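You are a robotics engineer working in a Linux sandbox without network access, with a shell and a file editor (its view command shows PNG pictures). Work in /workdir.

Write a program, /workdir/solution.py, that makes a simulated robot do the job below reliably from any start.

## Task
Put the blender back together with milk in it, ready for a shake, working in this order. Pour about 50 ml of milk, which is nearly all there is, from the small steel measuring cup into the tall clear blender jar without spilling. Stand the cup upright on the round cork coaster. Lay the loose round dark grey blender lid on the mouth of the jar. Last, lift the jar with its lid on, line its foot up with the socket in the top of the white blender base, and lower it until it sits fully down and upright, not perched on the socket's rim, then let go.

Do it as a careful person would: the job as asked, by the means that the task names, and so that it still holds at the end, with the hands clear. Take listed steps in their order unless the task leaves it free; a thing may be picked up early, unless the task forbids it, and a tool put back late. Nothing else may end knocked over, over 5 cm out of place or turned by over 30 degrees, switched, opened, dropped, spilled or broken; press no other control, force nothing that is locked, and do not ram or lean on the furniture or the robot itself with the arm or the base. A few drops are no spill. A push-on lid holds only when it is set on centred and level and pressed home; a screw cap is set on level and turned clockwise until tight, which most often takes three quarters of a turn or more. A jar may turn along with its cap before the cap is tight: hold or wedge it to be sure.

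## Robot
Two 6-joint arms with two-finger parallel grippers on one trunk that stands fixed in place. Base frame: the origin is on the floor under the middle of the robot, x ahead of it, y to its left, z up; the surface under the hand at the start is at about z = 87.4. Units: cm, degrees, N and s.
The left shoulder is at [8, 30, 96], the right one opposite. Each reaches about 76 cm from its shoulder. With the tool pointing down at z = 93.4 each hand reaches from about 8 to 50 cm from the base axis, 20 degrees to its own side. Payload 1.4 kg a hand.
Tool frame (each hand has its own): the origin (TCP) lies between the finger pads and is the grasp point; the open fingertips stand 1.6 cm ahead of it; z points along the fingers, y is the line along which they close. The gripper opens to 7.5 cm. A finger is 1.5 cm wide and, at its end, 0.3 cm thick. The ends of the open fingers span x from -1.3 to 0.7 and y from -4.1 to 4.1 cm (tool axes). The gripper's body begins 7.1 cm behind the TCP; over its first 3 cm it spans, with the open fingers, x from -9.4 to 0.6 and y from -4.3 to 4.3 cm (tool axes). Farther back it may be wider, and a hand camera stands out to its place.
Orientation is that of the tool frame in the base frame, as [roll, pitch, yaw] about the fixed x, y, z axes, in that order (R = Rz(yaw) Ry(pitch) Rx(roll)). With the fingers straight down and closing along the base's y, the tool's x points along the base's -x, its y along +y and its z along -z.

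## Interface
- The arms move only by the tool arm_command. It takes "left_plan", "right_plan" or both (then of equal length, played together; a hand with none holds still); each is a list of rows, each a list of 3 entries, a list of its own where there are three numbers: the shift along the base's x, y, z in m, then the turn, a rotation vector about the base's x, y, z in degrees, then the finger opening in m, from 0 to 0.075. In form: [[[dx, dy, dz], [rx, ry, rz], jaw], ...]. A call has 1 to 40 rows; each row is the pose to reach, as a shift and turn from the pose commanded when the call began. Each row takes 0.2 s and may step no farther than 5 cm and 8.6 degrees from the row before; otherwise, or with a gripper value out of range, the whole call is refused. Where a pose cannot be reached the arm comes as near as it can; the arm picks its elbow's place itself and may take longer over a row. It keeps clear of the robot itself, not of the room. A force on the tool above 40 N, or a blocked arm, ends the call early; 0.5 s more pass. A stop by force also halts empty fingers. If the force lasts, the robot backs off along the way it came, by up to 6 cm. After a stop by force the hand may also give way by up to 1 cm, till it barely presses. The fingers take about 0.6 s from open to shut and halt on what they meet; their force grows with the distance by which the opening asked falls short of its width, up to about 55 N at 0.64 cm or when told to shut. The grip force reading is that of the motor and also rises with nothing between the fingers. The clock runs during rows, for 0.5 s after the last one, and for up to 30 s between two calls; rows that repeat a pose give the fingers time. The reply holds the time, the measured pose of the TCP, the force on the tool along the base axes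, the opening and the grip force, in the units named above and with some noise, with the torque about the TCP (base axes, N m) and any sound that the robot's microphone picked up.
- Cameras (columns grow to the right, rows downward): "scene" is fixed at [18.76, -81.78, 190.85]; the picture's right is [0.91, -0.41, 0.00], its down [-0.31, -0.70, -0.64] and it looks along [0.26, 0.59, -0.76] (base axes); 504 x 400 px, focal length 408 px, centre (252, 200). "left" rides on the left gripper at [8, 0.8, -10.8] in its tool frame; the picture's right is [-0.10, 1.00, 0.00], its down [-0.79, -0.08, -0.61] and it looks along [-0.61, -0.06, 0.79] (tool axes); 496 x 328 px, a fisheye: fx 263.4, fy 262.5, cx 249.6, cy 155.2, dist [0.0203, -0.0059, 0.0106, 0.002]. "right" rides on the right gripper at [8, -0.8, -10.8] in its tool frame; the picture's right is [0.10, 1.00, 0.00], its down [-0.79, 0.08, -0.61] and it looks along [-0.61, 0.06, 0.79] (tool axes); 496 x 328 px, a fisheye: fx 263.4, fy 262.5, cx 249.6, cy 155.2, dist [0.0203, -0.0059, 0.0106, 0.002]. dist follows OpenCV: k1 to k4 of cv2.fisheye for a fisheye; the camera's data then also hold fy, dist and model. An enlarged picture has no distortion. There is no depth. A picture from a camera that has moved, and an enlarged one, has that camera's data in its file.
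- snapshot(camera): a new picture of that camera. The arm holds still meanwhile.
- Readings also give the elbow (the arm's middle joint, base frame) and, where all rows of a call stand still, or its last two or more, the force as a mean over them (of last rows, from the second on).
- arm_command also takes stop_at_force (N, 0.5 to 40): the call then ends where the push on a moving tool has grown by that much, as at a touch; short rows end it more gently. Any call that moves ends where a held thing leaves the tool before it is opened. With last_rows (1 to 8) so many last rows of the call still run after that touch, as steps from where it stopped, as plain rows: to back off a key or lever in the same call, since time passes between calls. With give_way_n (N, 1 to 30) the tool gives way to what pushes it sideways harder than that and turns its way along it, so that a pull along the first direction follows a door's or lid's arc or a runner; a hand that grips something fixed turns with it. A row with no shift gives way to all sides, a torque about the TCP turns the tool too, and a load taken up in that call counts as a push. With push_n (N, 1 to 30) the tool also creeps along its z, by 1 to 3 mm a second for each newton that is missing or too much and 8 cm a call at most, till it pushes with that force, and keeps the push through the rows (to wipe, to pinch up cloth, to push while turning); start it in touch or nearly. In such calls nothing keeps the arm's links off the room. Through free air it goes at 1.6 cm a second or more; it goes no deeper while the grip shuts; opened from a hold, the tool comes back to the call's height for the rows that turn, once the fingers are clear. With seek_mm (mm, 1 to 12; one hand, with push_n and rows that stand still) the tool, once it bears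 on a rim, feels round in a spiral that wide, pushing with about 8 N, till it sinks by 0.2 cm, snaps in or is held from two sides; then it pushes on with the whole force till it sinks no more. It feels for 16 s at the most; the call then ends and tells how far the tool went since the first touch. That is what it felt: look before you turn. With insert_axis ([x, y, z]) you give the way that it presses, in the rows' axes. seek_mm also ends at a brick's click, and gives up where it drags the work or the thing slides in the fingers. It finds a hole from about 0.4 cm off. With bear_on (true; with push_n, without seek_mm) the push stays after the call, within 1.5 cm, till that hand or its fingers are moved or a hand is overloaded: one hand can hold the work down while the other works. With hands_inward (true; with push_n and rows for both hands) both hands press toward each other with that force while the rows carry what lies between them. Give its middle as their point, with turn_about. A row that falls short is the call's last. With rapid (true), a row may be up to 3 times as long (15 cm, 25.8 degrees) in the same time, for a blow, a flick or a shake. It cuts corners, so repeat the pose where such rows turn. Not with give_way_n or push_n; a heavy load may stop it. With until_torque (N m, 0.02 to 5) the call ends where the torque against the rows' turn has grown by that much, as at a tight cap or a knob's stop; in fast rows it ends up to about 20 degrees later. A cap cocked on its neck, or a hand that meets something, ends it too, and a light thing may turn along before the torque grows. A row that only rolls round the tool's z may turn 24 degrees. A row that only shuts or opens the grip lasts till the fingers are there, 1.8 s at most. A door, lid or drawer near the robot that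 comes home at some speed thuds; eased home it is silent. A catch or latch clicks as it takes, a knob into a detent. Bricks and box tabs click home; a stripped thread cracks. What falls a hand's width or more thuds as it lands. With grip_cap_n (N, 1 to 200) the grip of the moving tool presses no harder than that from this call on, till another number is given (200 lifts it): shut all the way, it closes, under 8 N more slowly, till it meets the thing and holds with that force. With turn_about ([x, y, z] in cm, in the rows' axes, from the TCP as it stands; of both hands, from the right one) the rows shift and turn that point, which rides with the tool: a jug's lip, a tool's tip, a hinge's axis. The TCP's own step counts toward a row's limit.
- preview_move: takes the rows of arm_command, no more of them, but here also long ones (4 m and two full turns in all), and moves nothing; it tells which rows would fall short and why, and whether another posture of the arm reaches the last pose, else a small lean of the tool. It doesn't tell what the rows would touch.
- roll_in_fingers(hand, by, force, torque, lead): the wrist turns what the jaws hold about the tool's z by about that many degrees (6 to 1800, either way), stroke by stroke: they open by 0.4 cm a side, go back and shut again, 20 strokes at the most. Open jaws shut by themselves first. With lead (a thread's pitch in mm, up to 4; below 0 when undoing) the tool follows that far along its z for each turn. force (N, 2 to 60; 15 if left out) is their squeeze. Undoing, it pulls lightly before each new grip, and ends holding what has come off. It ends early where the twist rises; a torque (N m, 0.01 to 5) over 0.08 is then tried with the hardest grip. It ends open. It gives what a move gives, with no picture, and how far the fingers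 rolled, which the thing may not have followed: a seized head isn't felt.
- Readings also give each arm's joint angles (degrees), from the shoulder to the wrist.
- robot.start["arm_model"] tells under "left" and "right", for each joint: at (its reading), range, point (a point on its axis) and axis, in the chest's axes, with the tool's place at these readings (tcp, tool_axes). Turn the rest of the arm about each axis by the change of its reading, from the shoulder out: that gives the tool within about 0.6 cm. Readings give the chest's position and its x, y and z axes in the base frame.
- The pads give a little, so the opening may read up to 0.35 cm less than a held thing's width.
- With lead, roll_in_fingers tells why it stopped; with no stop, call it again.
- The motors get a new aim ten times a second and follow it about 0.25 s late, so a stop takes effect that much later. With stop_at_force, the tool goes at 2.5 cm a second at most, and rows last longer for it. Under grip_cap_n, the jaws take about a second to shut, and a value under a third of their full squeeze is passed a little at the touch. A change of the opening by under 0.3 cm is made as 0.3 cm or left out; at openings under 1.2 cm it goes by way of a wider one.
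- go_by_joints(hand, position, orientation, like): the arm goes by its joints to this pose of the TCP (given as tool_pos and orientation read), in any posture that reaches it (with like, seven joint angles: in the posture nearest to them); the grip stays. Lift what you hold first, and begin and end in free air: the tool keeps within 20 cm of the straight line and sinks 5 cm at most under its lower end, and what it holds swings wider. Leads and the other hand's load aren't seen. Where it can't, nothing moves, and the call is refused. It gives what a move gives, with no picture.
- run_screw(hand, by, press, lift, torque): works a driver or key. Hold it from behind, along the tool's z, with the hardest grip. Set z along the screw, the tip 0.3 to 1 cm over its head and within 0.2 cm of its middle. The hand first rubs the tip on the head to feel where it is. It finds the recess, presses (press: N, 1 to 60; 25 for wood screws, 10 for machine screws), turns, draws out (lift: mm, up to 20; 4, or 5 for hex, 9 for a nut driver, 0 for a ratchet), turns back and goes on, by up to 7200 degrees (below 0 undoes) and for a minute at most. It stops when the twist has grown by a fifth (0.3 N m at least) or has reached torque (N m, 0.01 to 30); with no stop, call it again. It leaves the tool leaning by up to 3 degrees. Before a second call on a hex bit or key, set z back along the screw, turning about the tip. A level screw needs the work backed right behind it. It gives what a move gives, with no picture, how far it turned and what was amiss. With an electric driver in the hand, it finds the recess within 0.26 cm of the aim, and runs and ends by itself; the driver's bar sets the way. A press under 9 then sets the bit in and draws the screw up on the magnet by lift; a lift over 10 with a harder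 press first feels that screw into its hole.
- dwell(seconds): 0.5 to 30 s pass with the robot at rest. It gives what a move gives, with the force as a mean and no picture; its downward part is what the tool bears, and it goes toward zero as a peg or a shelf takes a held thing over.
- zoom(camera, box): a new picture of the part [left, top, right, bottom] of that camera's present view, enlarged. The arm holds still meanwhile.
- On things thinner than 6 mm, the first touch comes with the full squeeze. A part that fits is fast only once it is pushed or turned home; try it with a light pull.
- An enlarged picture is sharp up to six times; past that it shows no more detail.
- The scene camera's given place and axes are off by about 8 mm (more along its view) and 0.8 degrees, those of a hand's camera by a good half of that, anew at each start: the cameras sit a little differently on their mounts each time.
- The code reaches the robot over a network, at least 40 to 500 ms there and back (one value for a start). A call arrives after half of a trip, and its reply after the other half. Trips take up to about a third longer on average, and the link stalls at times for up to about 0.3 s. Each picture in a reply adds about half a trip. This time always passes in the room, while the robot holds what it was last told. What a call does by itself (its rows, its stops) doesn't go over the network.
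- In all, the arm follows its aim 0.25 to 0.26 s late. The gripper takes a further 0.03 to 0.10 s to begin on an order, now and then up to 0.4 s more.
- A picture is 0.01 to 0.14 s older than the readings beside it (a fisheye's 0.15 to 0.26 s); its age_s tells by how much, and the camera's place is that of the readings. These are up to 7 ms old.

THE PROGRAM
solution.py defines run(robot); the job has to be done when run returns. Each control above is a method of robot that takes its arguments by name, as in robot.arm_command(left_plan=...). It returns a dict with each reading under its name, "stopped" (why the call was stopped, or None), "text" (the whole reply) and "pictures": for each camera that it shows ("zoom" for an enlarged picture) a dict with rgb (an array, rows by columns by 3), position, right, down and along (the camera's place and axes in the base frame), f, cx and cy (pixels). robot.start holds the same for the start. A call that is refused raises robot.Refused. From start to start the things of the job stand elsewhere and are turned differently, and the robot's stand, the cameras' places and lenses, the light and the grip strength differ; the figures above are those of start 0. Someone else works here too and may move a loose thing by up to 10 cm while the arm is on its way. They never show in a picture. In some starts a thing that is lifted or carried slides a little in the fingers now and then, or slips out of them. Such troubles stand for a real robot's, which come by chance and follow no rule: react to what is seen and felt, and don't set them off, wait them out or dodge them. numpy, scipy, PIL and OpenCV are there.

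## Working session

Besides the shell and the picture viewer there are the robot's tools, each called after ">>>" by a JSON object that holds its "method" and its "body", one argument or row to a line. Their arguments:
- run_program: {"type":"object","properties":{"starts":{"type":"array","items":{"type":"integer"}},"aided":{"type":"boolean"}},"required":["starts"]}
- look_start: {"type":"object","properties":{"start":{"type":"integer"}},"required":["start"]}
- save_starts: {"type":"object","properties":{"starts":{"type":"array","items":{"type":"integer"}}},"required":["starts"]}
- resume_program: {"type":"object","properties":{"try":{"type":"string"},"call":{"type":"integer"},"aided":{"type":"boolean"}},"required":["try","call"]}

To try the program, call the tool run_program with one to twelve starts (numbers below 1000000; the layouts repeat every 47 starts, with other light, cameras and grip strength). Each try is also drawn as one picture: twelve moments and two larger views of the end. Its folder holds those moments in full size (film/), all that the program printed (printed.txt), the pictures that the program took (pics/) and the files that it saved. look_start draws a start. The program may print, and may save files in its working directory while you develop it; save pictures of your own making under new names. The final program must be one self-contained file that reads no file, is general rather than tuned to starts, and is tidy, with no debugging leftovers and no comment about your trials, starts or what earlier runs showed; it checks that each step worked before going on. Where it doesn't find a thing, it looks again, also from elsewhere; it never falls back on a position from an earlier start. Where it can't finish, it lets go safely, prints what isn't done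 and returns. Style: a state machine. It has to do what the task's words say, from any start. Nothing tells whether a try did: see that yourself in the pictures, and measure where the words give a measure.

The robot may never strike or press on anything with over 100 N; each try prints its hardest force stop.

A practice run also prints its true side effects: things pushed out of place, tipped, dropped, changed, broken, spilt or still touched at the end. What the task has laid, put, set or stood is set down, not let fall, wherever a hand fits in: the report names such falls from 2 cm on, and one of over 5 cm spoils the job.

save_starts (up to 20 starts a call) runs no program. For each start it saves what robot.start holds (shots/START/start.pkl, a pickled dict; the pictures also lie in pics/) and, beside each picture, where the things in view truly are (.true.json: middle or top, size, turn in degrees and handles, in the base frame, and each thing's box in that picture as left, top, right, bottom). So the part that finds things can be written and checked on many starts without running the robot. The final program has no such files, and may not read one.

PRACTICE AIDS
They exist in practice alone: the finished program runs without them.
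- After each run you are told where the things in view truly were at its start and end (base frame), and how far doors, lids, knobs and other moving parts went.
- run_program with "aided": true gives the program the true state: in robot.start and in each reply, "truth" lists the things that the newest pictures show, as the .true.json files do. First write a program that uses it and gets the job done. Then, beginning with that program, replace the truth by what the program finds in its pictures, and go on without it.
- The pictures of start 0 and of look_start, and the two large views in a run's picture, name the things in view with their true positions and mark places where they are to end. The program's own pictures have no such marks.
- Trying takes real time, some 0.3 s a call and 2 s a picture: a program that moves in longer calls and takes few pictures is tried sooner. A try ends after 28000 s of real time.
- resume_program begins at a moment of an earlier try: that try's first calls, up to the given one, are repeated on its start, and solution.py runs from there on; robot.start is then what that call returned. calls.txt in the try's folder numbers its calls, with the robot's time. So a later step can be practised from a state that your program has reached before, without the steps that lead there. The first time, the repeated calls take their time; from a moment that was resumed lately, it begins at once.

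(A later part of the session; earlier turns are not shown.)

```bash
cd /workdir; cat src/p40_routes.py src/p45_body.py src/p50_camera.py
```

```text
# ---------------------------------------------------------------- routes

TRAVEL_GAP = 1.8


def find_route(start, goal, scale, spread, gap_of, rng):
    """States that lead from start to goal around obstacles, by a lazily checked road map.

    The gap that is asked for grows from what the two ends have to TRAVEL_GAP.
    """
    ends = np.array([start, goal])
    at_ends = gap_of(ends) - 0.15

    def free(states):
        far = np.linalg.norm((states[:, None] - ends) / scale, axis=-1)
        return gap_of(states) > np.minimum(TRAVEL_GAP, (at_ends + 0.12 * far).min(1))

    def leg(a, b):
        return np.linspace(a, b, int(np.abs((b - a) / scale).max()) + 2)

    if free(leg(start, goal)).all():
        return leg(start, goal)
    for wider in (1.0, 1.6, 2.4):
        t = np.clip(rng.uniform(-0.2, 1.2, (700, 1)), 0, 1)
        nodes = start + t * (goal - start) + wider * spread * rng.normal(size=(700, 6)) * rng.random((700, 1))
        nodes = np.vstack([ends, nodes[free(nodes)][:130]])
        cost = np.linalg.norm((nodes[:, None] - nodes) / scale, axis=-1) + 3.0
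        checked = {}
        for _ in range(350):
            length, before = dijkstra(cost, indices=0, return_predecessors=True)
            if length[1] > 1e5:
                break
            chain = [1]
            while chain[0]:
                chain.insert(0, before[chain[0]])
            for i, j in zip(chain, chain[1:]):
                if (i, j) not in checked:
                    checked[i, j] = checked[j, i] = free(leg(nodes[i], nodes[j])).all()
                if not checked[i, j]:
                    cost[i, j] = cost[j, i] = 1e6
                    break
            else:
                return np.vstack([start] + [leg(nodes[i], nodes[j])[1:] for i, j in zip(chain, chain[1:])])
    return None


def paced(poses, step, angle):
    """Splits a path into the rows of several calls, each starting and ending gently."""
    lengths = np.maximum(np.linalg.norm(np.diff(poses[:, :3, 3], axis=0), axis=1) / step,
                         np.linalg.norm(turn_between(poses[:-1], poses[1:]), axis=1) / angle)
    s = np.r_[0, np.cumsum(lengths + 1e-6)]
    turning, calls = Slerp(s, Rotation.from_matrix(poses[:, :3, :3])), int(s[-1] / 24) + 1
    t = np.linspace(0, 1, int(1.5 * s[-1] / calls) + 2)[1:]
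    for k in range(calls):
        at = np.minimum((k + t * t * (3 - 2 * t)) / calls, 1) * s[-1]
        yield pose(turning(at).as_matrix(), np.stack([np.interp(at, s, c) for c in poses[:, :3, 3].T], -1))


class Stopped(Trouble):
    """The robot ended a move early."""


class Arm:
    """An arm with its readings. Poses are true ones, joint angles are those that it reads.

    Its errors are the offsets of six joints, the shift of its stand and the slip of its camera mount.
    """

    ERROR_SPREAD = np.array([0.8, 0.6, 0.8, 2.5, 2.5, 3.0, 1.2, 0.3, 0.3, 0.4, 0.4, 0.5, 0.35, 0.35, 0.35])
    FRICTION_LAG = np.array([0.18, 0.25, 0.32, 0.28, 0.25, 0.28])
    STIFFNESS = np.array([80.0, 80, 80, 10, 10, 10])
    MOST_TRAIL = 6.0

    def __init__(self, robot, hand):
        self.robot, self.hand = robot, hand
        self.errors, self.lag, self.jaw = np.zeros(15), np.zeros(6), WIDE
        self.load = np.zeros(4)
        self.read(robot.start)
        self.aim = self.meant = self.q
        self.mount = inv(forward(hand, self.q)) @ View(robot.start["pictures"][hand]).T

    def read(self, reply):
        R = Rotation.from_euler("xyz", reply[self.hand + "_orientation"], degrees=True).as_matrix()
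        self.q = inverse(self.hand, pose(R, reply[self.hand + "_tool_pos"]))
        if np.isnan(self.q).any():
            self.q = np.delete(reply[self.hand + "_joint angles"], 2)
        self.width = reply[self.hand + "_gripper_width"]
        self.force = np.array(reply[self.hand + "_contact_force"])

    def tool(self, q=None, errors=None):
        q, e = self.q if q is None else q, self.errors if errors is None else errors
        return shifted(forward(self.hand, q + e[:6]), e[6:9])

    def camera(self, q=None, errors=None):
        return self.tool(q, errors) @ nudge(self.mount, (self.errors if errors is None else errors)[9:])

    def joints(self, T):
        return inverse(self.hand, shifted(T, -self.errors[6:9])) - self.errors[:6]

    def room(self, q):
        return np.minimum(joint_room(q), joint_room(q + self.errors[:6]) + 2)

    def balls(self, q=None, jaw=None):
        q, jaw = self.q if q is None else q, self.width if jaw is None else jaw
        return arm_balls(self.hand, q + self.errors[:6], jaw) + np.r_[self.errors[6:9], 0]

    def gap(self, q, jaw, things, others=None):
        """Least gap of the arm from the room, the trunk, itself and the balls in others."""
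        balls = self.balls(q, jaw)
        outer = balls[..., :-len(FORE_BALLS) - len(UPPER_BALLS), :]
        gaps = [room_gap(balls, things), (box_distance(outer[..., :3], TRUNK) - outer[..., 3]).min(-1),
                ball_gap(outer[..., :-len(WRIST_BALLS), :], balls[..., -len(UPPER_BALLS):, :])]
        if others is not None:
            gaps.append(ball_gap(balls, others) - 2.0)
        return np.minimum.reduce(gaps)

    def route(self, goal, things, others, rng):
        """Tool poses that take the empty hand to another posture, or None."""
        def gap_of(q):
            return np.where(joint_room(q) > room, self.gap(q, self.jaw, things, others), -99)

        room = min(joint_room(np.array([self.q, goal])).min() - 0.5, 2.0)
        states = find_route(self.q, goal, np.array([1.5, 1.5, 2, 3, 4, 6]), np.array([20, 25, 25, 25, 25, 35]),
                            gap_of, rng)
        return None if states is None else self.tool(states)

    def sag(self, q):
        """Degrees by which each joint gives under the load (its centre times its weight, and its weight)."""
        moment = forward(self.hand, q + np.eye(7, 6, -1))[:, 2] @ self.load / 100
        return np.degrees(np.degrees(moment[1:] - moment[0]) / self.STIFFNESS)

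    def _take(self, reply, aim):
        self.read(reply)
        self.aim = self.q if reply["stopped"] else aim
        if reply["stopped"]:
            raise Stopped(reply["stopped"])

    def by_joints(self, aim):
        T = forward(self.hand, aim)
        angles = Rotation.from_matrix(T[:3, :3]).as_euler("xyz", degrees=True)
        self._take(self.robot.go_by_joints(hand=self.hand, position=T[:3, 3].tolist(), orientation=angles.tolist(),
                                           like=np.insert(aim, 2, 0).tolist()), aim)

    def by_rows(self, aims, **options):
        begin = forward(self.hand, self.aim)
        rows = through([begin] + list(forward(self.hand, aims)), 4.9, 8.5)[1:]
        plan = [[((T[:3, 3] - begin[:3, 3]) / 100).tolist(), turn_between(begin, T).tolist(), self.jaw / 100]
                for T in rows]
        self._take(self.robot.arm_command(**{self.hand + "_plan": plan}, **options), aims[-1])

    def _play(self, aims, expected):
        """Rows count a tool that ends far behind its aim as blocked, so heavy loads go by the joints."""
        places = forward(self.hand, np.array([self.aim] + aims))[:, :3, 3]
        if np.linalg.norm(places[-1] - forward(self.hand, expected)[:3, 3]) < self.MOST_TRAIL:
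            return self.by_rows(aims)
        way = np.cumsum(np.linalg.norm(np.diff(places, axis=0), axis=1))
        for share in np.linspace(0, 1, int(way[-1] / 5) + 2)[1:-1]:
            self.by_joints(aims[np.abs(way - share * way[-1]).argmin()])
        self.by_joints(aims[-1])

    def follow(self, poses, step=3.5, angle=7.0, touching=False):
        """Moves along the poses; each joint's aim leads by what friction and the load take away.

        In touch with something, it goes on from where it was meant to be, so that pressure does not build up.
        """
        for part in paced(through([self.tool(self.meant if touching else self.q)] + list(poses)), step, angle):
            wanted, begin = self.joints(part), self.meant if touching else self.q
            if np.isnan(wanted).any():
                raise Trouble("a pose on the way is out of reach")
            rest, aims = self.aim - begin - self.lag - self.sag(begin), []
            for before, q in zip(np.vstack([begin, wanted]), wanted):
                self.lag = np.clip(self.lag + 4 * (q - before), -self.FRICTION_LAG, self.FRICTION_LAG)
                aims.append(q + self.lag + self.sag(q) + rest)
            self.meant = wanted[-1]
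            self._play(aims, self.meant)

    def bear(self, weight, centre=(0, 0, 0)):
        """Takes up or gives up a load without moving."""
        bare = self.aim - self.sag(self.q)
        self.load = weight * np.r_[centre, 1.0]
        self._play(list(np.linspace(self.aim, bare + self.sag(self.q), 7)[1:]), self.q)

    def miss(self, T):
        """How far the tool is from T, with a degree counted as 0.15 cm."""
        now = self.tool()
        return max(np.linalg.norm(now[:3, 3] - T[:3, 3]), 0.15 * np.linalg.norm(turn_between(now, T)))

    def settle(self, T, within=0.15):
        for _ in range(5):
            if self.miss(T) < within:
                return
            self.follow([T], 1.0, 2.5)

    def set_jaw(self, jaw, **options):
        self.jaw = jaw
        self.by_rows([self.aim] * 3, **options)


# ---------------------------------------------------------------- pictures


class View:
    """A picture with its lens and the pose T of its camera (x right, y down, z along)."""

    def __init__(self, picture, T=None):
        self.rgb = np.ascontiguousarray(picture["rgb"])
        self.grey = cv2.cvtColor(self.rgb, cv2.COLOR_RGB2GRAY).astype(np.float32)
        u, _, vt = np.linalg.svd(np.array([picture["right"], picture["down"], picture["along"]]).T)
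        self.T = pose(u @ vt, picture["position"]) if T is None else T
        self.focal = np.array([picture["f"], picture.get("fy", picture["f"])])
        self.centre = np.array([picture["cx"], picture["cy"]]) - 0.5
        self.fisheye = np.array(picture["dist"]) if picture.get("model") == "fisheye" else None
        self.size = np.array(self.grey.shape[::-1])
        self.hiding = np.zeros((0, 4))

    @property
    def eye(self):
        return self.T[:3, 3]

    def _stretch(self, angle):
        return 1 + np.polyval(np.r_[self.fisheye[::-1], 0], angle * angle)

    def project(self, X, T=None):
        T = self.T if T is None else T
        d = (X - T[..., None, :3, 3]) @ T[..., :3, :3] if T.ndim > 2 else (X - T[:3, 3]) @ T[:3, :3]
        if self.fisheye is None:
            return d[..., :2] / np.maximum(d[..., 2:], 1e-3) * self.focal + self.centre
        r = np.hypot(d[..., 0], d[..., 1]) + 1e-9
        angle = np.minimum(np.arctan2(r, d[..., 2]), 1.6)
        return d[..., :2] * (angle * self._stretch(angle) / r)[..., None] * self.focal + self.centre

    def ground(self, X, T):
        """Where points seen on the counter lie if the camera stands at T instead."""
        d = (X - self.eye) @ self.T[:3, :3] @ T[:3, :3].T
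        return T[:3, 3] + d * (COUNTER - T[2, 3]) / d[..., 2:]

    def inside(self, uv, border=2):
        return ((uv > border) & (uv < self.size - 1 - border)).all(-1)

    def sample(self, image, uv):
        """The image, interpolated at pixel places of any shape."""
        flat = uv.reshape(-1, 2).astype(np.float32)
        padded = np.vstack([flat, np.zeros((-len(flat) % 1024, 2), np.float32)]).reshape(-1, 1024, 2)
        values = cv2.remap(image, padded, None, cv2.INTER_LINEAR, borderMode=cv2.BORDER_REPLICATE)
        return values.reshape((-1,) + image.shape[2:])[:len(flat)].reshape(uv.shape[:-1] + image.shape[2:])


def hidden(eye, X, balls, margin=0.3):
    """Which of the points X (n, 3) lie behind one of the balls, seen from the eye."""
    far = np.linalg.norm(X - eye, axis=-1, keepdims=True)
    c = balls[:, :3] - eye
    depth = (X - eye) / far @ c.T
    aside = (c * c).sum(-1) - depth ** 2
    return ((depth > 0.5) & (depth < far) & (aside < (balls[:, 3] + margin) ** 2)).any(-1)


class CounterMap:
    """The counter's grain seen from above by the scene camera; hand pictures are located on it."""

    CELL = 0.125
    CORNER = np.array([28.0, -80.0])
    GRID = np.dstack(np.meshgrid(np.arange(28, 84, CELL), np.arange(-80, 52, CELL), COUNTER))

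    def __init__(self, views):
        grey, self.known = np.zeros(self.GRID.shape[:2], np.float32), np.zeros(self.GRID.shape[:2], bool)
        for view in views:
            top, seen = self._from_above(view)
            grey[seen] = top[seen]
            self.known |= seen
        self.grain = self._grain(grey, self.known)
        self.sift = cv2.SIFT_create(contrastThreshold=0.03)
        self.spots, self.marks = self._features(self.grain, self.known)

    def _points(self, cells):
        return np.c_[np.asarray(cells) * self.CELL + self.CORNER, np.full(len(cells), COUNTER)]

    def _from_above(self, view):
        uv = view.project(self.GRID).astype(np.float32)
        top = cv2.remap(view.grey, uv, None, cv2.INTER_CUBIC)
        d = self.GRID - view.eye
        pixel = (d * d).sum(-1) / np.abs(d[..., 2]) / view.focal[0]
        return top, view.inside(uv) & (pixel < 0.55) & (top > 0.3 * np.percentile(view.grey, 80))

    @staticmethod
    def _grain(grey, seen):
        weight, log = seen.astype(np.float32), np.log(np.maximum(grey, 8))
        mean = cv2.GaussianBlur(log * weight, (0, 0), 12) / (cv2.GaussianBlur(weight, (0, 0), 12) + 1e-6)
        return np.clip(128 + 260 * cv2.GaussianBlur((log - mean) * weight, (0, 0), 1.2), 0, 255).astype(np.uint8)

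    def _features(self, grain, seen):
        keys, marks = self.sift.detectAndCompute(grain, cv2.erode(seen.astype(np.uint8), np.ones((7, 7))))
        return np.array([k.pt for k in keys]), marks

    def _feature_pairs(self, view):
        top, seen = self._from_above(view)
        spots, marks = self._features(self._grain(top, seen), seen)
        if len(spots) < 12:
            return [], []
        near = cdist(spots, self.spots) < 12 / self.CELL
        unlike = cdist(marks, self.marks) + 1e4 * ~near
        best, rows = np.argsort(unlike, 1)[:, :2], np.arange(len(spots))
        good = unlike[rows, best[:, 0]] < 0.85 * unlike[rows, best[:, 1]]
        if good.sum() < 12:
            return [], []
        a, b = spots[good], self.spots[best[good, 0]]
        agree = cv2.findHomography(a, b, cv2.RANSAC, 3.0, maxIters=5000)[1].ravel() > 0
        return a[agree], b[agree]

    def _patch_pairs(self, view, half=12, search=5):
        top, seen = self._from_above(view)
        grain, wide = self._grain(top, seen), half + search
        usable = cv2.blur((seen & self.known).astype(np.float32), (2 * half + 1,) * 2) > 0.95
        a, b = [], []
        for y, x in np.argwhere(usable[wide:-wide:half, wide:-wide:half]) * half + wide:
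            c = cv2.matchTemplate(self.grain[y - wide:y + wide + 1, x - wide:x + wide + 1],
                                  grain[y - half:y + half + 1, x - half:x + half + 1], cv2.TM_CCOEFF_NORMED)
            _, best, _, (i, j) = cv2.minMaxLoc(c)
            if best < 0.8 or min(i, j) == 0 or max(i, j) == 2 * search:
                continue
            c = c[j - 1:j + 2, i - 1:i + 2]
            mixed = (c[2, 2] + c[0, 0] - c[2, 0] - c[0, 2]) / 4
            curve = np.array([[c[1, 2] + c[1, 0] - 2 * best, mixed], [mixed, c[2, 1] + c[0, 1] - 2 * best]])
            if np.linalg.eigvalsh(curve).max() < -0.01:
                slope = np.array([c[1, 2] - c[1, 0], c[2, 1] - c[0, 1]]) / 2
                a.append([x, y])
                b.append(np.array([x + i - search, y + j - search]) - np.linalg.solve(curve, slope))
        return a, b

    def locate(self, view, rough):
        """Corrects view.T by the grain. Gives the matched pixels and places, or None."""
        first = view.T
        for pairs in [self._feature_pairs] * rough + [self._patch_pairs] * 2:
            a, b = pairs(view)
            if len(a) < 20:
                view.T = first
                return None
            uv, X, T = view.project(self._points(a)), self._points(b), view.T
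            fit = least_squares(lambda x: (view.project(X, nudge(T, x)) - uv).ravel(), np.zeros(6),
                                loss="cauchy", f_scale=0.5)
            view.T = nudge(T, fit.x)
        good = np.linalg.norm(fit.fun.reshape(-1, 2), axis=1) < 1.0
        if good.sum() < 45:
            view.T = first
            return None
        return uv[good], X[good]
```

```bash
cd /workdir; cat src/p55_calibration.py src/p60_outlines.py
```

```text
def calibrate(scene, given, arms, sightings):
    """Finds the true pose of the scene camera and sets the errors of the arms.

    A sighting is (arm, joint angles, hand view, pixels, places on the counter as the scene view shows them).
    """
    starts = [view.T for _, _, view, _, _ in sightings]
    own = {arm: slice(6 + 15 * i, 21 + 15 * i) for i, arm in enumerate(arms)}
    shared = 6 + 15 * len(arms)
    spread = np.r_[[0.8] * 6, np.tile(Arm.ERROR_SPREAD, len(arms))]

    def misfit(i, x):
        arm, q, view, uv, X = sightings[i]
        C, model = nudge(starts[i], x[shared + 6 * i:][:6]), arm.camera(q, x[own[arm]])
        off = (view.project(scene.ground(X, nudge(given, x[:6])), C) - uv).ravel() / 0.35
        return np.r_[off / (1 + off * off / 4) ** 0.25, (C[:3, 3] - model[:3, 3]) / 0.1, turn_between(model, C) / 0.25]

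    x = np.r_[scene.eye - given[:3, 3], turn_between(given, scene.T), *(arm.errors for arm in arms),
              np.zeros(6 * len(sightings))]
    for _ in range(5):
        weight = np.r_[spread ** -2, np.zeros(len(x) - shared)]
        normal, slope = np.diag(weight), weight * x
        for i, (arm, *_) in enumerate(sightings):
            columns, r = np.r_[0:6, own[arm], shared + 6 * i + np.arange(6)], misfit(i, x)
            J = np.stack([misfit(i, x + 1e-4 * (np.arange(len(x)) == c)) - r for c in columns], 1) / 1e-4
            normal[np.ix_(columns, columns)] += J.T @ J
            slope[columns] += J.T @ r
        x -= np.linalg.solve(normal, slope)
    for arm in arms:
        arm.errors = x[own[arm]]
    misses = [np.abs(misfit(i, x)[-6:]).max() for i in range(len(sightings))]
    for i, (_, _, view, _, _) in enumerate(sightings):
        view.T = nudge(starts[i], x[shared + 6 * i:][:6])
    return nudge(given, x[:6]), misses


# ---------------------------------------------------------------- finding things by their outlines


def edge(points, thick=0.0, seen_from=(0, 0), dark=0.0, weight=1.0):
    """Rows of an outline. Each holds a place and its direction, the offset from there to the silhouette
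    of a round body, two directions from which the edge shows, the side that is darker, and a weight."""
    columns = [points, unit(np.gradient(points, axis=0)), *seen_from]
    numbers = np.broadcast_arrays(thick, dark * weight, weight * (dark == 0), points[:, 0])[:3]
    return np.c_[np.hstack([np.broadcast_to(c, points.shape) for c in columns]), np.transpose(numbers)]


def hoop(radius, z, half=0, above=0, step=0.6, **kind):
    """A level circle, or its near (1) or far (-1) half, as seen from above (1) or below (-1)."""
    n = int(2 * np.pi * radius / step)
    return edge(ring(radius, z, n), seen_from=(half * ring(1, 0, n), above * UP), **kind)


def flanks(line, radius, step=0.6, dark=0.0, **kind):
    """Both silhouettes of a round body along a line."""
    rows = along(np.c_[line, np.broadcast_to(radius, len(line))], step)
    return np.vstack([edge(rows[:, :3], s * rows[:, 3], dark=s * dark, **kind) for s in (1, -1)])


def upright_line(*heights):
    return np.outer(heights, UP)


CUP_HANDLE = along([[5.2, -0.72, 5.0], [11.6, -1.0, 5.0], [12.3, -0.7, 5.0], [12.6, 0, 5.0],
                    [12.3, 0.7, 5.0], [11.6, 1.0, 5.0], [5.2, 0.72, 5.0]], 0.4)
FOOT_OUTLINE = np.vstack([hoop(FOOT, 0, half=1, above=1, dark=1, step=0.4), flanks(upright_line(0.2, 2.2), FOOT, dark=1),
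                          hoop(FOOT, FOOT_HEIGHT, half=-1, above=1, dark=1)])
WALL_OUTLINE = flanks(upright_line(6, 21.5), [5.9, JAR_RIM])
LID_OUTLINE = np.vstack([hoop(LID_RIM, LID_TOP, half=-1, above=1, dark=1), hoop(LID_RIM, LID_TOP, half=1, above=1),
                         hoop(LID_RIM, LID_PLUG, half=1, above=1, weight=0.5), hoop(KNOB, KNOB_TOP, above=1)])

# For each thing the part that looks the same from all round, and the part that tells its heading.
OUTLINES = {
    "cup": (np.vstack([hoop(3.8, CUP_HEIGHT, step=0.35), hoop(3.55, 0.1, half=1, weight=0.5)]), edge(CUP_HANDLE)),
    "jar": (np.vstack([FOOT_OUTLINE, WALL_OUTLINE, hoop(7.1, JAR_HEIGHT)]), flanks(JAR_HANDLE, TUBE, 0.4)),
    "lid": (LID_OUTLINE, None),
    "coaster": (hoop(COASTER_RIM, COASTER_TOP, step=0.4), None),
    "base": (np.vstack([hoop(SOCKET_INNER, SOCKET_RIM), hoop(SOCKET_OUTER, SOCKET_RIM),
                        hoop(SOCKET_INNER, SOCKET_FLOOR, half=-1, weight=0.5)]), None),
}


class Edges:
    """The direction of the edges in a view, whatever their contrast, sharp ones first."""

    def __init__(self, view, hiding=()):
        self.view, self.blurred = view, {}
        log = np.log(view.rgb.astype(np.float32) + 12)
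        grey, colour = log.mean(2), cv2.GaussianBlur(log[..., 0] - log[..., 2], (0, 0), 1.0)
        fine = cv2.GaussianBlur(grey, (0, 0), S0) - HP * cv2.GaussianBlur(grey, (0, 0), S1)
        slopes = [cv2.Scharr(c, -1, 1, 0) + 1j * cv2.Scharr(c, -1, 0, 1) for c in (fine, CW * colour, grey)]
        power = np.abs(slopes[0]) ** 2 + np.abs(slopes[1]) ** 2
        either = (slopes[0] ** 2 + slopes[1] ** 2) / (power + EPS * np.median(power))
        signed = slopes[2] / np.sqrt(np.abs(slopes[2]) ** 2 + 4 * np.median(np.abs(slopes[2]) ** 2))
        self.maps = np.dstack([either.real, either.imag, signed.real, signed.imag]).astype(np.float32)
        self.free = np.ones(grey.shape, np.float32)

    def lookup(self, uv, blur):
        if blur not in self.blurred:
            soft = cv2.GaussianBlur(self.maps, (0, 0), blur)
            self.blurred[blur] = np.pad(np.dstack([soft * self.free[..., None], self.free]), ((1, 1), (1, 1), (0, 0)))
        u, v = (np.clip(uv[..., i] + 1.5, 0, self.view.size[i] + 1).astype(int) for i in (0, 1))
        return self.blurred[blur][v, u]

    def match(self, outline, T, blur):
        """Summed agreement of the outline at the poses T with the edges, and the summed weight that shows."""
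        view, R = self.view, np.swapaxes(T[..., :3, :3], -1, -2)
        X, way = placed(T, outline[:, :3]), outline[:, 3:6] @ R
        to_eye = ((view.eye - T[..., None, :3, 3]) @ T[..., :3, :3]) - outline[:, :3]
        shows = ((to_eye * outline[:, 6:9]).sum(-1) >= 0) & ((to_eye * outline[:, 9:12]).sum(-1) >= 0)
        X = X + outline[:, 12:13] * unit(np.cross(way, view.eye - X))
        uv = view.project(X)
        dx, dy = np.moveaxis(unit(view.project(X + 0.05 * way) - uv), -1, 0)
        c, s, gx, gy, free = np.moveaxis(self.lookup(uv, blur), -1, 0)
        dark, plain = outline[:, 13] * shows, outline[:, 14] * shows
        agreement = plain * (c * (dy * dy - dx * dx) - 2 * s * dx * dy) + dark * (gy * dx - gx * dy)
        return agreement.sum(-1), ((plain + np.abs(dark)) * free).sum(-1)


S0,S1,HP,CW,EPS=0.5,1.5,0.8,1.0,2.0
```

```bash
cd /workdir; cat src/p65_plans.py src/p70_senses.py
```

```text
# ---------------------------------------------------------------- grips and plans

# T is the tool in the thing's frame, and back the way from there to where the open hand waits.
# The opening lies between the two widths while the thing is held. A cup pours toward lip.
Grip = namedtuple("Grip", "T back jaw widths cost lip", defaults=[0.0])


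def jar_grips():
    """The fingers cross the handle, so that the jar's weight bears on their faces."""
    for across, depth in ((58, 3.0), (74, 3.2), (90, 3.0), (100, 2.2)):
        for side, lean, z in product((1, -1), (74, 82, 90, 98), (11, 13, 15)):
            T = pose(spin(1, 5.2) @ pointing(180 + side * across, lean), [9.88 + 0.091 * z, 0, z]) @ pose(p=depth * UP)
            yield Grip(T, -(depth + 4.2) * T[:3, 2], 3.6, (1.1, 2.0), abs(lean - 90) / 30 + (across > 90))


def cup_grips():
    """By the edges of the handle, or else by the rim, away from where it pours."""
    for lean, lip in product((-30, -15, 0, 15, 30, 42, 52), (90, -90)):
        yield Grip(pose(pointing(180, lean), [7.8, 0, 4.8]), 4 * UP, 4.6, (1.3, 2.2), 0.5 * (lean < 0), lip)
    for place, side, lean in product((-110, -85, -60, -40, 40, 60, 85, 110), (1, -1), (25, 45)):
        T = standing(0, 0, 0, place) @ pose(pointing(90 * side, lean), [3.75, 0, CUP_HEIGHT - 0.9])
        yield Grip(T, 4.5 * UP, 3.6, (0.1, 1.2), 2.0, place + 180)


def lid_grips():
    for lean in (30, 42, 52):
        yield Grip(pose(pointing(0, lean), 3.3 * UP), 3.5 * UP, 6.8, (3.4, 4.3), 0.0)


GRIPS = {"jar": list(jar_grips()), "cup": list(cup_grips()), "lid": list(lid_grips())}
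HEADINGS = np.arange(0, 360, 15.0)
LIFT, MOVE_COST = 2.5, 4.0


def shortfall(value, least, enough):
    """Nothing where the value is enough, more as it nears the least, and infinite below that."""
    return np.where(value > least, 2 * (np.maximum(enough - value, 0) / (enough - least)) ** 2, np.inf)


def strain(arm, chain, jaw, things):
    """How awkward it is for the tool to pass through a chain of poses (links, ..., 4, 4)."""
    q = arm.joints(np.asarray(chain))
    cost = shortfall(arm.room(q).min(0), 2, 14)
    fine = np.flatnonzero(np.isfinite(cost))
    for some in np.array_split(fine, len(fine) // 500 + 1):
        gaps = arm.gap(q.reshape(len(q), -1, 6)[:, some], jaw, things)
        cost.flat[some] += shortfall(gaps.min(0), 0.5, 2.2)
    return cost


def grip_strain(arm, grip, poses, things):
    """The strain of taking or leaving a thing at these poses."""
    T = poses @ grip.T
    chain = [T, poses @ shifted(grip.T, grip.back)]
    reaches = arm.room(arm.joints(shifted(T, LIFT * UP))) > 2
    return np.where(reaches, strain(arm, chain, grip.jaw, things) + grip.cost / 2, np.inf)


def turned(T):
    """A pose in all headings."""
    return T @ standing(0, 0, 0, HEADINGS)


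def free_places(name, things):
    """Poses on the counter at which a thing may be put down."""
    x, y = np.meshgrid(COUNTER_EDGE + np.arange(7.5, 21, 4), np.arange(-12, 46, 5.0))
    poses = turned(shifted(things["base"], np.c_[x.ravel(), y.ravel(), 0 * x.ravel()])[:, None]).reshape(-1, 4, 4)
    return poses[room_gap(moved_balls(poses, SKIN[name]), without(things, name), worktop=False) > 2.0]


def pouring(jar, grip, heading, tilt):
    """The pose of the cup as it pours toward a heading, with all of it above the jar's mouth."""
    R = spin(2, heading) @ spin(1, tilt) @ spin(2, -grip.lip)
    high = JAR_HEIGHT + max(1.6, 1.1 + CUP_HEIGHT * np.cos(np.radians(tilt)))
    lip = jar[:3, 3] + spin(2, heading) @ [-1.5, 0, high]
    return pose(R, lip - R @ spin(2, grip.lip) @ [CUP_RIM, 0, CUP_HEIGHT])


CARRY_TILT, MOST_TILT = 0.0, 100.0


def pour_strain(arm, grip, things):
    """For each heading, the strain of pouring that way."""
    cups = np.array([pouring(things["jar"], grip, HEADINGS, tilt) for tilt in (CARRY_TILT, 35, 70, MOST_TILT)])
    clear = room_gap(moved_balls(cups, SKIN["cup"]), without(things, "cup")).min(0) > 0.6
    return np.where(clear, strain(arm, cups @ grip.T, grip.widths[1], without(things, "cup")), np.inf)


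def hover_chain(poses, grip, *heights):
    return [shifted(poses, h * UP) @ grip.T for h in heights]


def lid_strain(arm, grip, things, jars):
    """For each pose of the jar and each heading, the strain of laying the lid on it."""
    chain = hover_chain(turned(upright_on(jars)[..., None, :, :]), grip, 0, grip.back[2])
    return strain(arm, chain, grip.jaw, without(things, "lid", "jar"))


def upright_on(jars):
    return standing(jars[..., 0, 3], jars[..., 1, 3], jars[..., 2, 3] + LID_ON_JAR[2, 3])


def seat_strain(arm, grip, things, eye):
    """For each heading, the strain of seating the jar; the arm should not hide the socket from the eye."""
    seats, others = turned(shifted(things["base"], SOCKET_FLOOR * UP)), without(things, "jar", "lid")
    chain = hover_chain(seats, grip, 0, 5.5) + [seats @ shifted(grip.T, grip.back)]
    cost = strain(arm, chain, grip.jaw, others)
    rim = placed(things["base"], ring(SOCKET_OUTER, SOCKET_RIM, 16))
    for i in np.flatnonzero(np.isfinite(cost)):
        cost[i] += 3 * hidden(eye, rim, arm.balls(arm.joints(chain[1][i]), 1.5)).mean()
    return cost


Move = namedtuple("Move", "cost arm grip place")


def plan_moves(name, arms, things, finish_held, finish_at=None, banned=()):
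    """The first grip of the cheapest way to a goal, and the place for the thing if it must be put down.

    finish_held(arm, grip) is the cost of finishing with that grip; finish_at(poses) is added to it
    for the pose from which the thing is taken for the last time.
    """
    pairs, others = list(product(arms, GRIPS[name])), without(things, name)
    finish = np.array([finish_held(arm, grip) for arm, grip in pairs])
    poses = np.concatenate([things[name][None], free_places(name, things)])
    extra = np.zeros(len(poses)) if finish_at is None else finish_at(poses)
    now = np.array([np.inf if (arm, id(grip)) in banned else grip_strain(arm, grip, poses[:1], others)[0]
                    for arm, grip in pairs])
    direct = now + finish + extra[0]
    best = Move(direct.min(), *pairs[direct.argmin()], None)
    if best.cost < MOVE_COST + 1 or not np.isfinite(now).any():
        return best
    table = np.array([grip_strain(arm, grip, poses[1:], others) for arm, grip in pairs])
    way = apart(poses[1:], poses[0]) / 40
    left = (table + finish[:, None]).min(0) + extra[1:]
    for _ in range(3):
        left = np.minimum(left, MOVE_COST + (table + (table + left).min(1, keepdims=True)).min(0))
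    total = now[:, None] + MOVE_COST + table + left + way
    i, k = np.unravel_index(total.argmin(), total.shape)
    return best if best.cost <= total[i, k] else Move(total[i, k], *pairs[i], poses[1 + k])


# ---------------------------------------------------------------- the robot as a whole


class Body:
    """Both arms and the three cameras, with what is known of the things."""

    STRIPS = [(50, -46), (50, -13), (50, 20)]
    SIGHT = unit(np.array([0, -0.25, 1.0]))

    def __init__(self, robot):
        self.robot, self.rng = robot, np.random.default_rng(0)
        self.arms = {hand: Arm(robot, hand) for hand in SIDE}
        self.scene = View(robot.start["pictures"]["scene"])
        self.given_scene = self.scene.T
        self.things, self.sightings, self.strips, self.map = {}, [], [], None

    def other(self, arm):
        return self.arms[OTHER[arm.hand]]

    def go(self, arm, q):
        path = arm.route(q, self.things, self.other(arm).balls(), self.rng)
        if path is None:
            raise Trouble(f"there is no free way for the {arm.hand} arm")
        arm.follow(path, 4.5, 8.0)

    def park(self, *arms):
        for arm in arms or self.arms.values():
            if np.abs(arm.q - PARKED).max() > 5:
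                self.go(arm, PARKED)

    def _zoom(self, camera, wide, middle, radius):
        uv = wide.project(middle + radius * unit(self.rng.normal(size=(200, 3))))
        span = np.clip(np.ptp(uv, axis=0), wide.size / 6, wide.size)
        low = np.clip((uv.min(0) + uv.max(0) - span) / 2, 0, wide.size - span)
        reply = self.robot.zoom(camera=camera, box=[int(c) for c in np.r_[low, low + span]])
        view = View(reply["pictures"]["zoom"], wide.T)
        view.hiding = np.vstack([arm.balls() for arm in self.arms.values()])
        return view

    def scene_zoom(self, middle, radius):
        return self._zoom("scene", self.scene, middle, radius)

    def hand_view(self, arm, rough=False):
        """A picture of a hand's camera, placed by the counter's grain where enough of it shows."""
        view = View(self.robot.snapshot(camera=arm.hand)["pictures"][arm.hand], arm.camera())
        view.match = self.map.locate(view, rough) or (None if rough else self.map.locate(view, True))
        return view

    def map_counter(self):
        self.strips = [self.scene_zoom(np.array([x, y, COUNTER + 2]), 22) for x, y in self.STRIPS]
        self.map = CounterMap(self.strips)

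    def calibration_postures(self, arm, count):
        """Postures that show the counter to the hand's camera and differ as much as may be."""
        q = self.rng.uniform(JOINT_LOW, JOINT_HIGH, (60000, 6))
        q[:, 0] = self.rng.uniform(-25, 55, len(q))
        q = q[joint_room(q) > 10]
        C = arm.camera(q)
        sight, high = C[:, :3, :3] @ self.SIGHT, C[:, 2, 3] - COUNTER
        x, y, _ = (C[:, :3, 3] - sight * (high / sight[:, 2])[:, None] - self.things["base"][:3, 3]).T
        q = q[(sight[:, 2] < -0.55) & (high > 15) & (x > -34) & (x < -18) & (y > -25) & (y < 45)]
        q = q[arm.gap(q, WIDE, self.things) > 5.5]
        chosen = [q[0]]
        while len(chosen) < count:
            chosen.append(q[cdist(q / q.std(0), chosen / q.std(0)).min(1).argmax()])
        return chosen

    def calibrate(self):
        for arm in self.arms.values():
            todo, seen = self.calibration_postures(arm, 8), 0
            while todo:
                try:
                    self.go(arm, todo.pop(cdist([arm.q], todo).argmin()))
                except Stopped:
                    raise
                except Trouble:
                    continue
                view = self.hand_view(arm, rough=True)
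                if view.match:
                    some = self.rng.permutation(len(view.match[0]))[:60]
                    self.sightings.append((arm, arm.q, view, view.match[0][some], view.match[1][some]))
                    seen += 1
            self.park(arm)
        T, misses = calibrate(self.scene, self.given_scene, list(self.arms.values()), self.sightings)
        for name, old in self.things.items():
            self.things[name] = standing(*self.scene.ground(old[:3, 3], T), heading_of(old))
        for view in [self.scene] + self.strips:
            view.T = T
        self.map = CounterMap(self.strips)
        return misses
```

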